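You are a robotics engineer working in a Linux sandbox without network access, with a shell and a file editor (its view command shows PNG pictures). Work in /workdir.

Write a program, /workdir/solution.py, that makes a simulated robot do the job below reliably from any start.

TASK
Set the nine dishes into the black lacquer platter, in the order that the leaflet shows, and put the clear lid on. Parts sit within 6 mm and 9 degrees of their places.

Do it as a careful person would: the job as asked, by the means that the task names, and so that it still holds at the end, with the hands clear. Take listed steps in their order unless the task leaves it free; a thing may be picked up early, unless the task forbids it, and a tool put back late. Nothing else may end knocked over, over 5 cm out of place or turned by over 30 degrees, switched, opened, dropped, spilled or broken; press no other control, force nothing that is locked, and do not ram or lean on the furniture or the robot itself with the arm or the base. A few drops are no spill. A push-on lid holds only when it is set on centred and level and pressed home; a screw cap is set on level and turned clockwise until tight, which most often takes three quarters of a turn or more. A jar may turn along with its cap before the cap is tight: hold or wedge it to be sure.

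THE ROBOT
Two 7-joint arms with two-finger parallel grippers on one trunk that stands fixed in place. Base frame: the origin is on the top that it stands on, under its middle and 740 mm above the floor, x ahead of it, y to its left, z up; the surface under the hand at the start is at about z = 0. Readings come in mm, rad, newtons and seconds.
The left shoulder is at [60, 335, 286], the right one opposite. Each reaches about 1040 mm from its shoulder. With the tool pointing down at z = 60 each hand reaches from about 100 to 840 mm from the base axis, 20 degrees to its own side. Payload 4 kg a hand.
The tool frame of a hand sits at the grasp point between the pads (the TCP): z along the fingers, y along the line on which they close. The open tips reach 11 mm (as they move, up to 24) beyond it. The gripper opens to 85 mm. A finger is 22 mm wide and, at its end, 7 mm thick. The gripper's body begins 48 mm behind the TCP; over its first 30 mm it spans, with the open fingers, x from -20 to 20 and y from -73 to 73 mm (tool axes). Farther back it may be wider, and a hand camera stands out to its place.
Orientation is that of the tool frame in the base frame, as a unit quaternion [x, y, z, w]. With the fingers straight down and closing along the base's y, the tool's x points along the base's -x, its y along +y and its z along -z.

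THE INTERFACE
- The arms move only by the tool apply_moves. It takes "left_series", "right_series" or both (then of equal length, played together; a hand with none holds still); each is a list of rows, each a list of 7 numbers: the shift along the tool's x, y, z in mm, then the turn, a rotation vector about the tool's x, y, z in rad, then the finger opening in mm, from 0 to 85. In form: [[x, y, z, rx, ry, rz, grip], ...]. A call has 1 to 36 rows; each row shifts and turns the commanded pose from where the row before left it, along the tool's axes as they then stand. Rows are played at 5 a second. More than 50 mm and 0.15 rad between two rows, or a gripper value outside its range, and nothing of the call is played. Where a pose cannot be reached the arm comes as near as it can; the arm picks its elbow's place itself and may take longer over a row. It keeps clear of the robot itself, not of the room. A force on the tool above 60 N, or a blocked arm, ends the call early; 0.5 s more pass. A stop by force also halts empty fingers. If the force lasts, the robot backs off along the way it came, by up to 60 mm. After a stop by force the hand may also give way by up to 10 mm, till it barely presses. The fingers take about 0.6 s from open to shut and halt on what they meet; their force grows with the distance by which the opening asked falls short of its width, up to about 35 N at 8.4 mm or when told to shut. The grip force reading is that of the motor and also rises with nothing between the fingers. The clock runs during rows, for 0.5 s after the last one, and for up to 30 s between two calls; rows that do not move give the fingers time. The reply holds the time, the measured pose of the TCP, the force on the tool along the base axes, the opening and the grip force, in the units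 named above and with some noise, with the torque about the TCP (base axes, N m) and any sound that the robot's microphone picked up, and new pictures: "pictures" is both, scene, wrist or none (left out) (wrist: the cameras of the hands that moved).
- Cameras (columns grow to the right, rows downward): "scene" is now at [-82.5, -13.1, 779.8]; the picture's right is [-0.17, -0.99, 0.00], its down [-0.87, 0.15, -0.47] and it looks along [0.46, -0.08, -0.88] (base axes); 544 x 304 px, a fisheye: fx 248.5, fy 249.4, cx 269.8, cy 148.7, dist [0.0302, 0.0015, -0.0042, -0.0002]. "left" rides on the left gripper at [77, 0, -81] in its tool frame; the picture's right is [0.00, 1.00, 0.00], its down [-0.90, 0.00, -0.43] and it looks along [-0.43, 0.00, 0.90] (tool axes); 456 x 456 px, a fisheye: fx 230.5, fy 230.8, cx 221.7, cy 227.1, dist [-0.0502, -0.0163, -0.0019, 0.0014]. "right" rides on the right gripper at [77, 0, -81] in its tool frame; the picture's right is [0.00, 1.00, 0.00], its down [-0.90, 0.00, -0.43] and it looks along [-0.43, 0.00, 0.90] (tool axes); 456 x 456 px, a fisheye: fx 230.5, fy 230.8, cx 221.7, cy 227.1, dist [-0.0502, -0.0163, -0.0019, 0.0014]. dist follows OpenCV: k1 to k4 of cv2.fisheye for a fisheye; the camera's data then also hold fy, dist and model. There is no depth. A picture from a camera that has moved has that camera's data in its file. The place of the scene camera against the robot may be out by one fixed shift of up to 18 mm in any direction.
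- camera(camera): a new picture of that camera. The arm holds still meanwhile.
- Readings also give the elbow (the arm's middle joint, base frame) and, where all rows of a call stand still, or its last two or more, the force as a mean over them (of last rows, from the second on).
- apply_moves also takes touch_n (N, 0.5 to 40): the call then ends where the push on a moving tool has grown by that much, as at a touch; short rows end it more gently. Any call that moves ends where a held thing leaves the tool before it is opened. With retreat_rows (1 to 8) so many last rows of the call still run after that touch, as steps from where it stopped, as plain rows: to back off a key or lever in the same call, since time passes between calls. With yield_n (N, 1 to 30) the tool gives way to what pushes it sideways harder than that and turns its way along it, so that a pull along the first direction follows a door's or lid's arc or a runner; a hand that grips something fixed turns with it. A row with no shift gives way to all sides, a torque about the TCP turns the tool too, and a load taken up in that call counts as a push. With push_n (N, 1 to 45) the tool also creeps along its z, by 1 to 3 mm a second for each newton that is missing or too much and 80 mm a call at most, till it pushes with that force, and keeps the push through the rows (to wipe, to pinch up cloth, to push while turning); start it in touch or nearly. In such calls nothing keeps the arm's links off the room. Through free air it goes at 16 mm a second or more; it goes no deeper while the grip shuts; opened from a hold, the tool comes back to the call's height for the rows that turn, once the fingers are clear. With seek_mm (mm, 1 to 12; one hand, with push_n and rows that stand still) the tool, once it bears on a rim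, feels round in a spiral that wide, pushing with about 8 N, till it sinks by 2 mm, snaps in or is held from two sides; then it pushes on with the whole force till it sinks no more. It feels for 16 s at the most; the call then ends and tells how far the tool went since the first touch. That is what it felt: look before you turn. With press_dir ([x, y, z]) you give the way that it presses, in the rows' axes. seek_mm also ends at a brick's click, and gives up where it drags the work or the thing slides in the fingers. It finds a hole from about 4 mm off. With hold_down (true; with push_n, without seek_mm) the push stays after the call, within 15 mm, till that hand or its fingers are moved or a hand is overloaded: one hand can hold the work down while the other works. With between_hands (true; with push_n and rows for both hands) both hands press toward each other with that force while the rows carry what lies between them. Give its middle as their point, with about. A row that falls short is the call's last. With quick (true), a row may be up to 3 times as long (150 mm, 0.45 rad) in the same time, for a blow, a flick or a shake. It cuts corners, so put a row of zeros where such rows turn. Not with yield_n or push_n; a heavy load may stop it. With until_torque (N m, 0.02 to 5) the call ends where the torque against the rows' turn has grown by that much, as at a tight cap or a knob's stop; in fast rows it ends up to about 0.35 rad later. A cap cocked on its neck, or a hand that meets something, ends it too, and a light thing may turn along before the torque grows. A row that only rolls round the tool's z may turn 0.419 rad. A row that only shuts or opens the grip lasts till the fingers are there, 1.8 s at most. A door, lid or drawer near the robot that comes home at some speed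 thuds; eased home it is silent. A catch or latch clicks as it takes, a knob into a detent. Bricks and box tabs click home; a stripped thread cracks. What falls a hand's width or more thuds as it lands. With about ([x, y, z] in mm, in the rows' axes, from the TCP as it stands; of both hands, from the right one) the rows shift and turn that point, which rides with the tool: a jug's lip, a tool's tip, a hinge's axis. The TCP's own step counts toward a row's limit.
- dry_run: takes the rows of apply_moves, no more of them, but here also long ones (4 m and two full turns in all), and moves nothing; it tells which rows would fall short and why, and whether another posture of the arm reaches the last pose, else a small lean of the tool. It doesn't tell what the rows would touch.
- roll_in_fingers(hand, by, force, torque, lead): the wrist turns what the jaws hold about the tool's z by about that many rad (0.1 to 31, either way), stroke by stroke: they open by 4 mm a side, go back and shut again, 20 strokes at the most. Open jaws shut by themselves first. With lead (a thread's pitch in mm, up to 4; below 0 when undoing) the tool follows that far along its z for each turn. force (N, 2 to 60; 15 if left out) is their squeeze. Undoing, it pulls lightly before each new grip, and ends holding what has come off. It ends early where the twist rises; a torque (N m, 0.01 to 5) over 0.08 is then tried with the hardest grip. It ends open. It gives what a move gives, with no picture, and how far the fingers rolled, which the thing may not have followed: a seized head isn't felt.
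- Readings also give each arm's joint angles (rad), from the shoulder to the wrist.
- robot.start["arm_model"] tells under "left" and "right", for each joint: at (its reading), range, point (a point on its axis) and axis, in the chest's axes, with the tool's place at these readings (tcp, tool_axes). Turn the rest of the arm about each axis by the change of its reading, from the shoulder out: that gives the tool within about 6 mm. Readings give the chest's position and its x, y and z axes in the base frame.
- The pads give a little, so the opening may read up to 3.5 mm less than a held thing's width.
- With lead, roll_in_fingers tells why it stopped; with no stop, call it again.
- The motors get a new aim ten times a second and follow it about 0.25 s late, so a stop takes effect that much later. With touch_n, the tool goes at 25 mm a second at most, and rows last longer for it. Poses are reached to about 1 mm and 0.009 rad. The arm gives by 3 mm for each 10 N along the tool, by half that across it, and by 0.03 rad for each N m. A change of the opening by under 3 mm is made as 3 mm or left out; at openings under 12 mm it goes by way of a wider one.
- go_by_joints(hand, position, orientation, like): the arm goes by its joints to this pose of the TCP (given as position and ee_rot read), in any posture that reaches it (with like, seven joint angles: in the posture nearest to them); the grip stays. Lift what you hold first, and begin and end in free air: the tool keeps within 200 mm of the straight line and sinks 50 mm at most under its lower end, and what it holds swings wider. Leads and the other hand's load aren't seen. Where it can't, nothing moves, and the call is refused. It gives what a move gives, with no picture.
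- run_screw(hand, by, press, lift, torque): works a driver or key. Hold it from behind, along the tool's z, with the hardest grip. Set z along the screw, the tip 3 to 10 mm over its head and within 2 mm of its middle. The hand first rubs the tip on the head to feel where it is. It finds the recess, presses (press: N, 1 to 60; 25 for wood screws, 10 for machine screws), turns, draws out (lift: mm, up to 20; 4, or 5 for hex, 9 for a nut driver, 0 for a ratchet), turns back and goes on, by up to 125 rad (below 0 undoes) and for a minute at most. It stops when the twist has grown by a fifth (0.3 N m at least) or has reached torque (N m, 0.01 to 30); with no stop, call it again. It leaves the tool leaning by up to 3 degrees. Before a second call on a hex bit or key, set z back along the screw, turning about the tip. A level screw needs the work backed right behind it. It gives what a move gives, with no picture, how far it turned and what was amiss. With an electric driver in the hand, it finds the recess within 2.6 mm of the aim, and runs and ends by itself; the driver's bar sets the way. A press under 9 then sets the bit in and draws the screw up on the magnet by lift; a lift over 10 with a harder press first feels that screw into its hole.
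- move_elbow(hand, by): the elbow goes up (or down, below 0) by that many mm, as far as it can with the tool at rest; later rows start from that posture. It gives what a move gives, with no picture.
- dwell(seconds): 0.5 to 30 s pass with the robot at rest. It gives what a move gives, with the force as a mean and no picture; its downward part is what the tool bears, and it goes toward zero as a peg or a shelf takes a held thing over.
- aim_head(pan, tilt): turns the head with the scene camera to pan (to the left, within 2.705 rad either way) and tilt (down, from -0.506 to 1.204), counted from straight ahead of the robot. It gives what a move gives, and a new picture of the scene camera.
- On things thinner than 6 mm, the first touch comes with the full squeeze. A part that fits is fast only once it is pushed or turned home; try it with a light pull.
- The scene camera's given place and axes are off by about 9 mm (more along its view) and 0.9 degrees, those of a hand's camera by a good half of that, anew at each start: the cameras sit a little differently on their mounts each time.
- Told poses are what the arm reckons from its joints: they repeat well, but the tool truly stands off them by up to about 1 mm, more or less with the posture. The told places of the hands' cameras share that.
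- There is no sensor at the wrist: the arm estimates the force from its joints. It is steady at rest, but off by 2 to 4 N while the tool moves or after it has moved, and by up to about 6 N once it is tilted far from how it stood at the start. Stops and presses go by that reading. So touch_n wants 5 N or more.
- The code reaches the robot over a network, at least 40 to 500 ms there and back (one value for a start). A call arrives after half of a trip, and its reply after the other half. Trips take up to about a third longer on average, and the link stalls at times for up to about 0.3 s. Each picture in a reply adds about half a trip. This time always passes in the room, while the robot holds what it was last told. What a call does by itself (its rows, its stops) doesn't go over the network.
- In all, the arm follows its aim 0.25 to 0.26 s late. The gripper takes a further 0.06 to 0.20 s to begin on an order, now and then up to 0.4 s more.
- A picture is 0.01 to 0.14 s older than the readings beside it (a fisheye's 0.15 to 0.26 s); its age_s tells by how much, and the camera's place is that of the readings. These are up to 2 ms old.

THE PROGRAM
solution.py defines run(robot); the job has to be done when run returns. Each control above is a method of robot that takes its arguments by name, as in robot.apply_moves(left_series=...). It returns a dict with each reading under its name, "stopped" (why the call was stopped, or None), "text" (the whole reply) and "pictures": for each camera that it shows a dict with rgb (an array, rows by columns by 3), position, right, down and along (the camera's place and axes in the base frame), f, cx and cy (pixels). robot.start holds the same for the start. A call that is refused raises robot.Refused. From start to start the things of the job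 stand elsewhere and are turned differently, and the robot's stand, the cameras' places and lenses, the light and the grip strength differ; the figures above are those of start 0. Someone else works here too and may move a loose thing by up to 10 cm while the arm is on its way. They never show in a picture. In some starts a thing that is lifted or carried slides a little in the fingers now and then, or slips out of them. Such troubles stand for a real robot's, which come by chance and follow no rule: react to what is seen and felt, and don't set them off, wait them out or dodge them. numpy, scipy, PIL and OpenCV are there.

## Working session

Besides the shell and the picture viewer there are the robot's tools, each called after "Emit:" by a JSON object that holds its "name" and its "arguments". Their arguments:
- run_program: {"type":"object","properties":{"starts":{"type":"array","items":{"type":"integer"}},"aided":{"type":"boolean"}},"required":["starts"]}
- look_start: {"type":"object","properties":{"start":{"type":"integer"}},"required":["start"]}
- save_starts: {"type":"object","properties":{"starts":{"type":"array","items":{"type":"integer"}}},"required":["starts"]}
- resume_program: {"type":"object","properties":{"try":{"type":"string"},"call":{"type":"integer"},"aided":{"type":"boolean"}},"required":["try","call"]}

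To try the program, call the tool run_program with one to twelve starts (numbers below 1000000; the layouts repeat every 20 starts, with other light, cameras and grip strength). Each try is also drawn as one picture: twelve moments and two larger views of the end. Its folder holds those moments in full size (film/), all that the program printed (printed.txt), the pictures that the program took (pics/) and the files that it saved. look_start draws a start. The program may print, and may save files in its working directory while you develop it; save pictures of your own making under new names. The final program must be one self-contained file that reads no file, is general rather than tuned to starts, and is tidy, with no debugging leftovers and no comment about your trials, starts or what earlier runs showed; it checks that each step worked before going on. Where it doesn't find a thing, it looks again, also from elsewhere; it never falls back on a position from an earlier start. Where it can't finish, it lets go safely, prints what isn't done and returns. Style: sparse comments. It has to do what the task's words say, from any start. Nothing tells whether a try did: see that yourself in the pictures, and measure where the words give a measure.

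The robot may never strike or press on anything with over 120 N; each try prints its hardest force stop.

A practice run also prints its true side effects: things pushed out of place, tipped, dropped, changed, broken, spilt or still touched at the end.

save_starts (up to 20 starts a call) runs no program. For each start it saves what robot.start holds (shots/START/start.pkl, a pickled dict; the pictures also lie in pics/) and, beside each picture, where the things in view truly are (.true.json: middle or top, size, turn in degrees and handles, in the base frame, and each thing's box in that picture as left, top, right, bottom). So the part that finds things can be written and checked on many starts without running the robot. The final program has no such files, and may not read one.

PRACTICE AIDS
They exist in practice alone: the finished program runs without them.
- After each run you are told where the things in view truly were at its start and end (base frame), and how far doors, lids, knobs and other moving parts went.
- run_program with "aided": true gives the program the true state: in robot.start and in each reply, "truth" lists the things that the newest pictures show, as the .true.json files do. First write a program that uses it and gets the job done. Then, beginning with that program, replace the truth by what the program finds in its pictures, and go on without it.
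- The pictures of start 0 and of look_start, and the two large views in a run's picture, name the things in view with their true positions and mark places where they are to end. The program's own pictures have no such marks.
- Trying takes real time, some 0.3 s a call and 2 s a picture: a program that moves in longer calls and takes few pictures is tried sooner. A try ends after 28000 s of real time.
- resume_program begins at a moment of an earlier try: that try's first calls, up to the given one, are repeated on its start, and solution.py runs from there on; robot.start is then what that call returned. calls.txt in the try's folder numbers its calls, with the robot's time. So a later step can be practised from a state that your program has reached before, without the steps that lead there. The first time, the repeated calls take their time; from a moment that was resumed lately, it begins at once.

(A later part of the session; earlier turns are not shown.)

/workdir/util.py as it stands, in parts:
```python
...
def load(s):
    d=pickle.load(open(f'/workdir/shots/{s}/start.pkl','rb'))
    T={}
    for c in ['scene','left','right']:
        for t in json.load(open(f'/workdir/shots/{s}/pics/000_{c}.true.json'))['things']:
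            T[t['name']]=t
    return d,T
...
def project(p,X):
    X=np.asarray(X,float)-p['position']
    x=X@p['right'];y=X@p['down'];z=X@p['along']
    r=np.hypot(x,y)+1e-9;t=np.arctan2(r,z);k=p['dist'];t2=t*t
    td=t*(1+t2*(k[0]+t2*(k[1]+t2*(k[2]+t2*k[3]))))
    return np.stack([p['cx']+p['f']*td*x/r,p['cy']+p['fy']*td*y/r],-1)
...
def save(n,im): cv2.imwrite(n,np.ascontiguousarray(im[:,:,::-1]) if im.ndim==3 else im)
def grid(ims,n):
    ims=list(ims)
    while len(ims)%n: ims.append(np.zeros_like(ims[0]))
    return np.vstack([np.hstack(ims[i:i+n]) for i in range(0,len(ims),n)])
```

View /workdir/v/a.png

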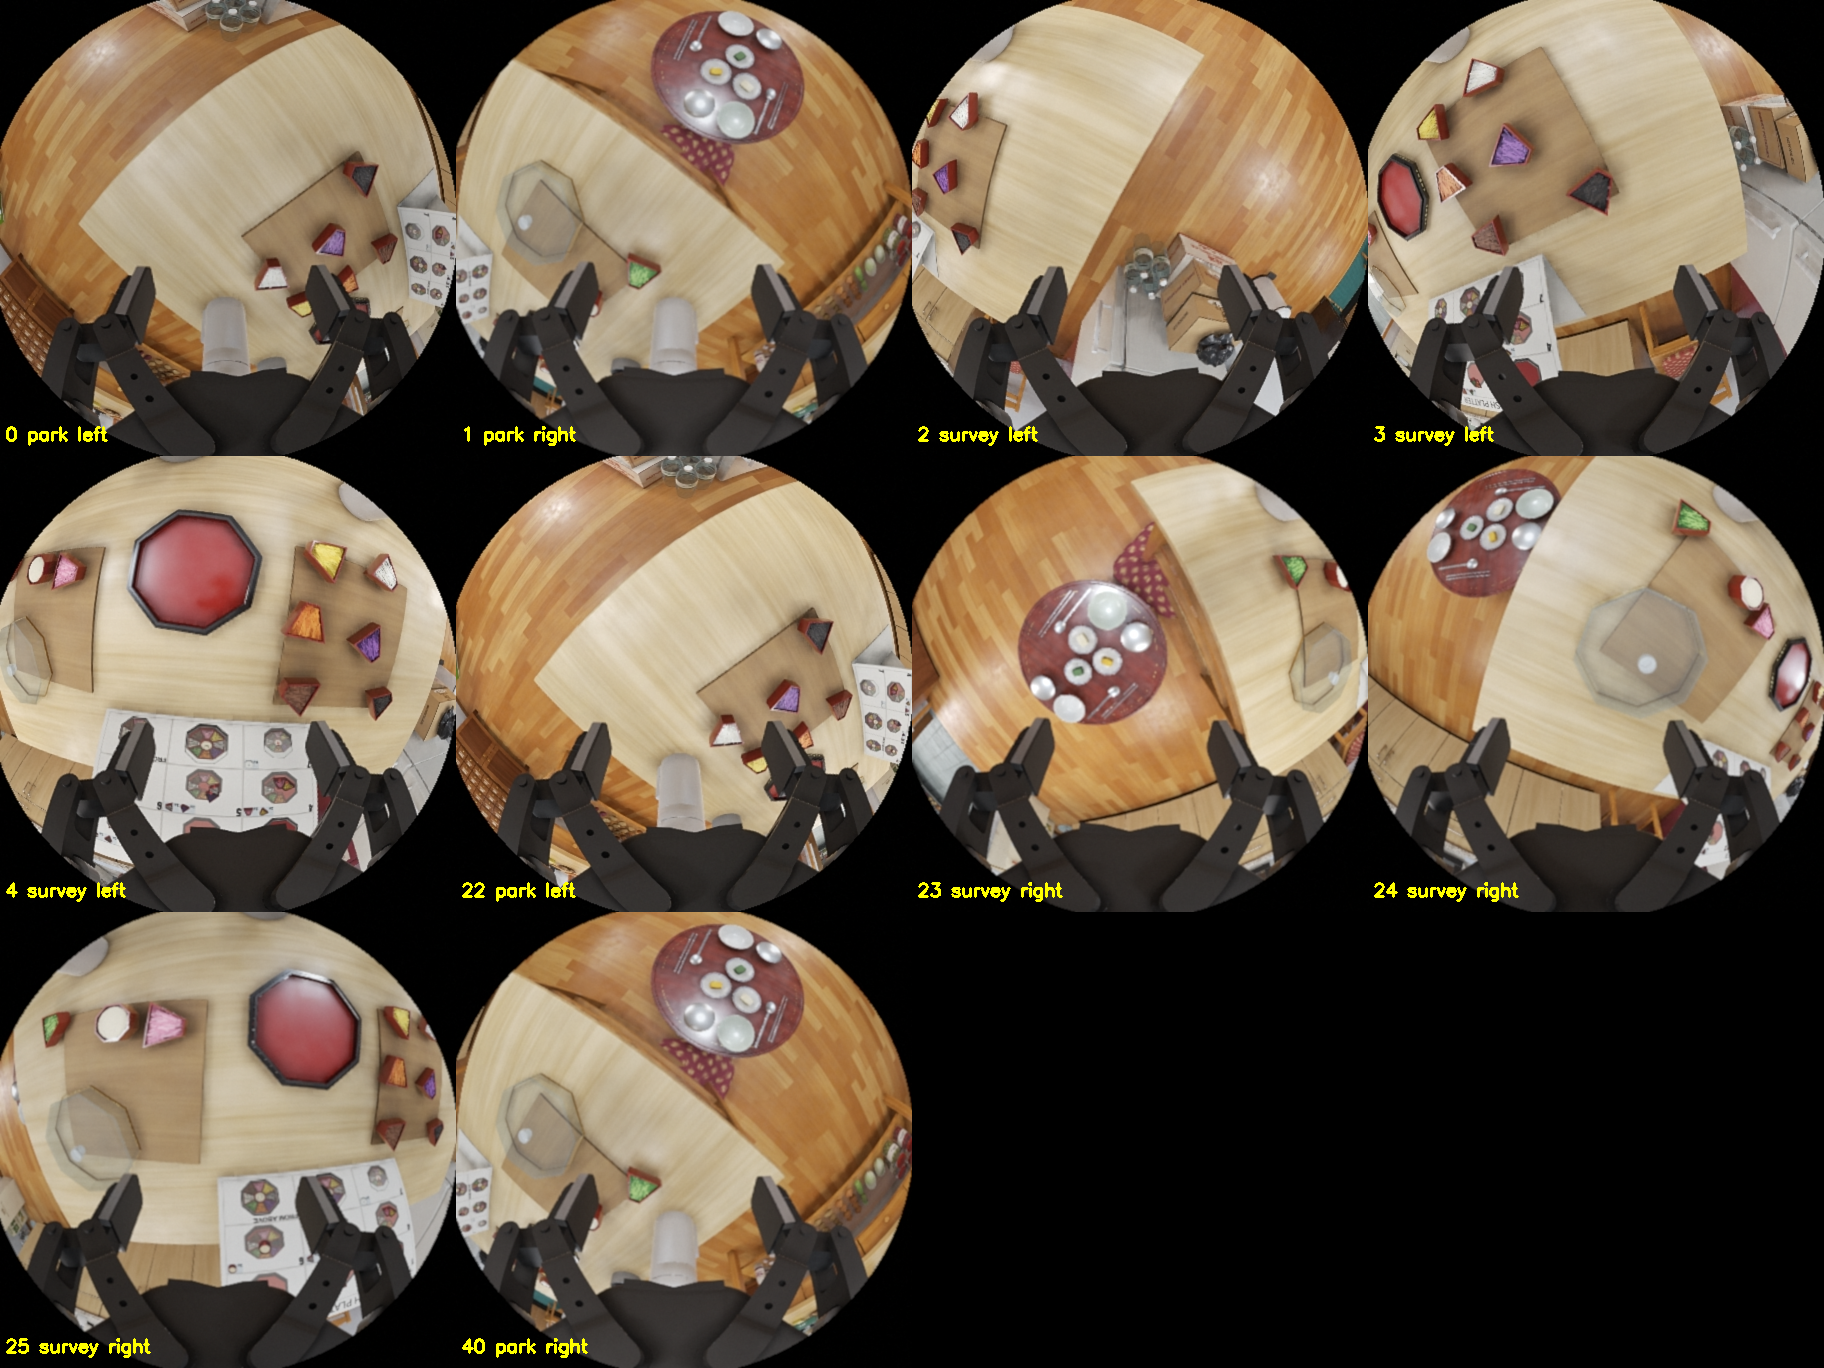

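View /workdir/v/b.png

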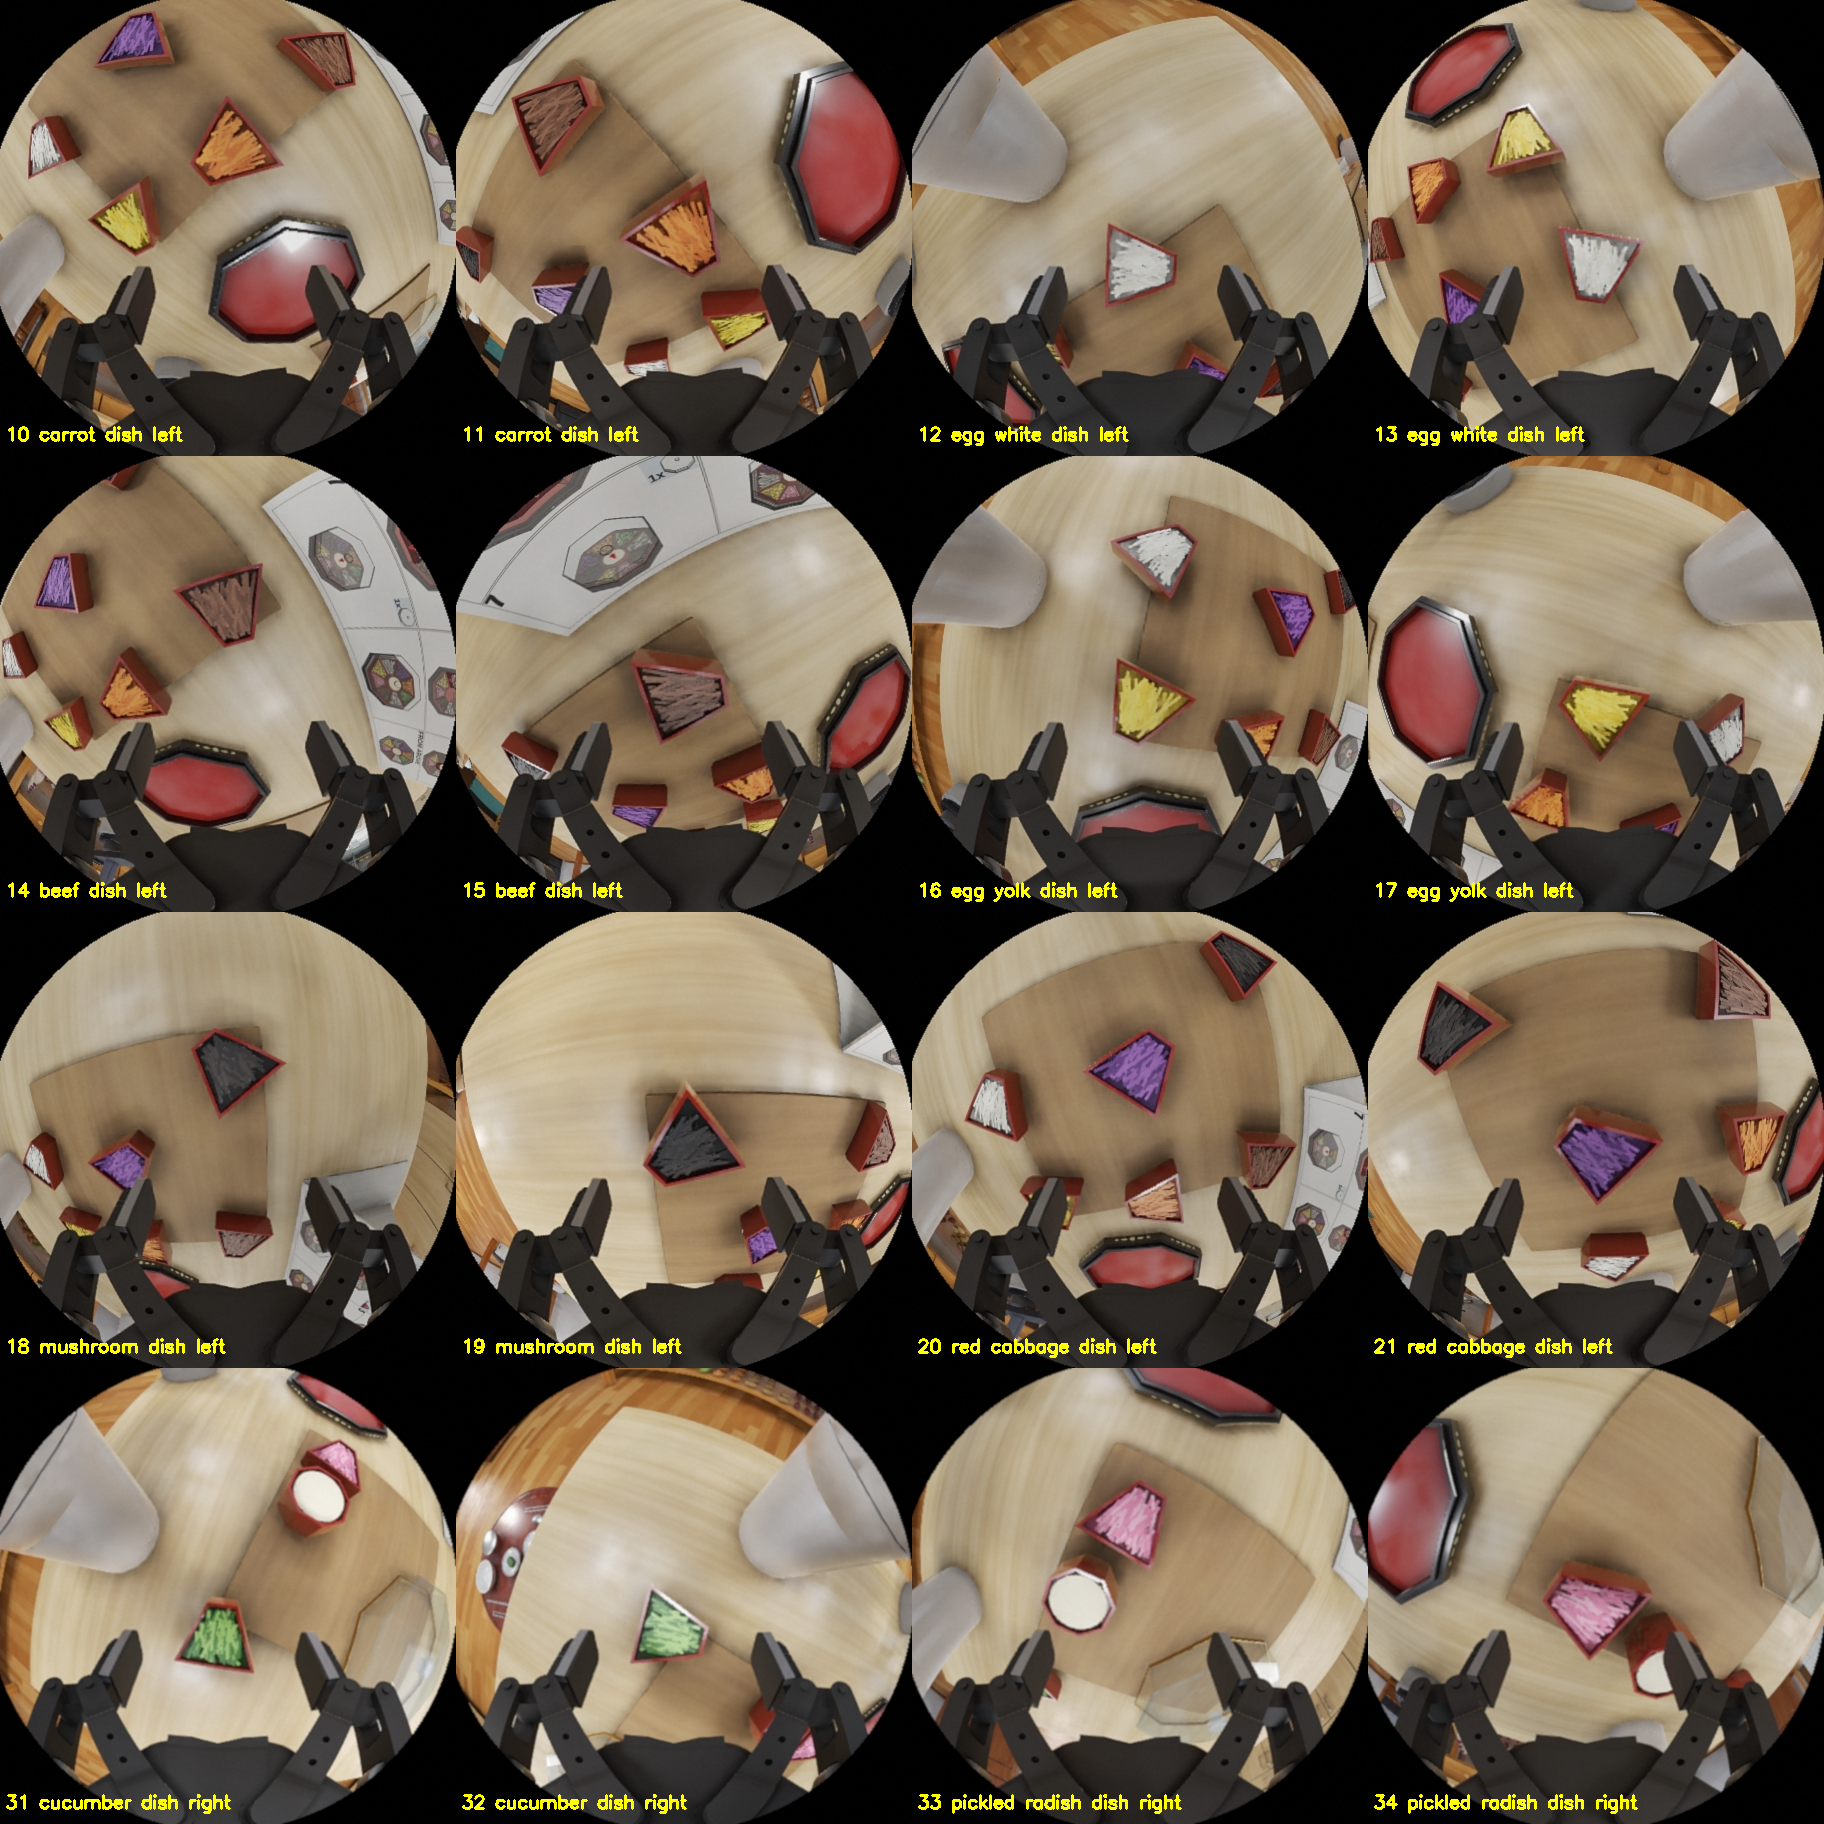

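```bash
cd /workdir; cat > z1.py <<'E'
from util import *
import pickle
ims=[]
for s in (0,5,17,4):
    L=pickle.load(open(f'runs/005_start{s}/log.pkl','rb'))
    c=[(t,sd,r) for t,sd,r in L if 'dish' in t]
    for k in ((1,2,5,8,13,17) if s!=4 else (2,5,9,13,16,17)):
        t,sd,r=c[min(k,len(c)-1)]
        p=r['pictures'][sd]
        tr=[x for x in r['truth'] if x['name']==t][0]
        u=project(p,np.array(tr['centre'])+[0,0,10]).astype(int)
        im=np.pad(p['rgb'],((80,80),(80,80),(0,0)))[u[1]+5:u[1]+155,u[0]+5:u[0]+155]
        ims.append(cv2.resize(im,None,fx=2,fy=2,interpolation=cv2.INTER_CUBIC))
save('v/a.png',grid(ims,6))
E
python z1.py
```

```text
(no output)
```

View /workdir/v/a.png

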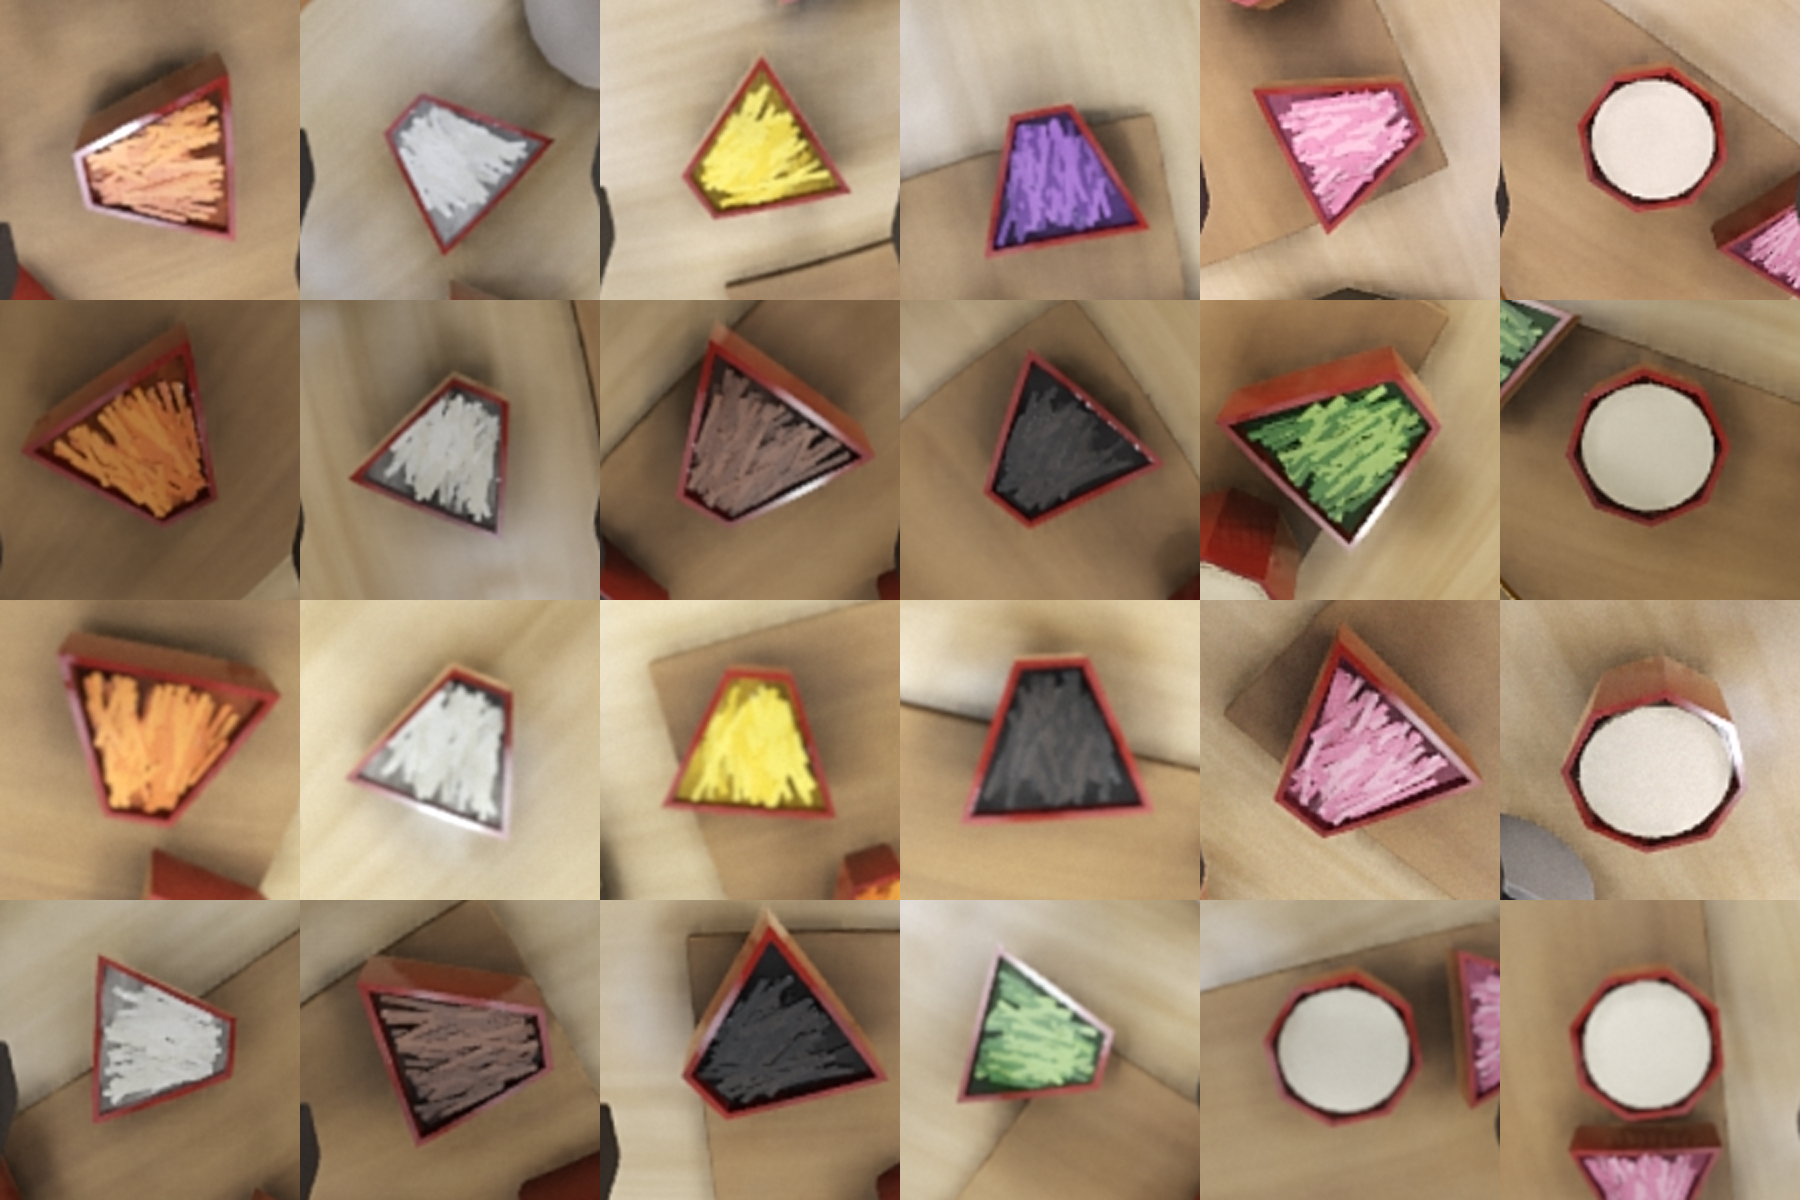

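```bash
cd /workdir; cat > z2.py <<'E'
from util import *
import pickle
ims=[]
for s in (0,5,17,4):
    L=pickle.load(open(f'runs/005_start{s}/log.pkl','rb'))
    c=[(t,sd,r) for t,sd,r in L if 'lid' in t][:3]+[(t,sd,r) for t,sd,r in L if t=='platter'][7:8]
    for t,sd,r in c:
        ims.append(r['pictures'][sd]['rgb'][:370])
save('v/a.png',grid(ims,4))
E
python z2.py
```

```text
(no output)
```

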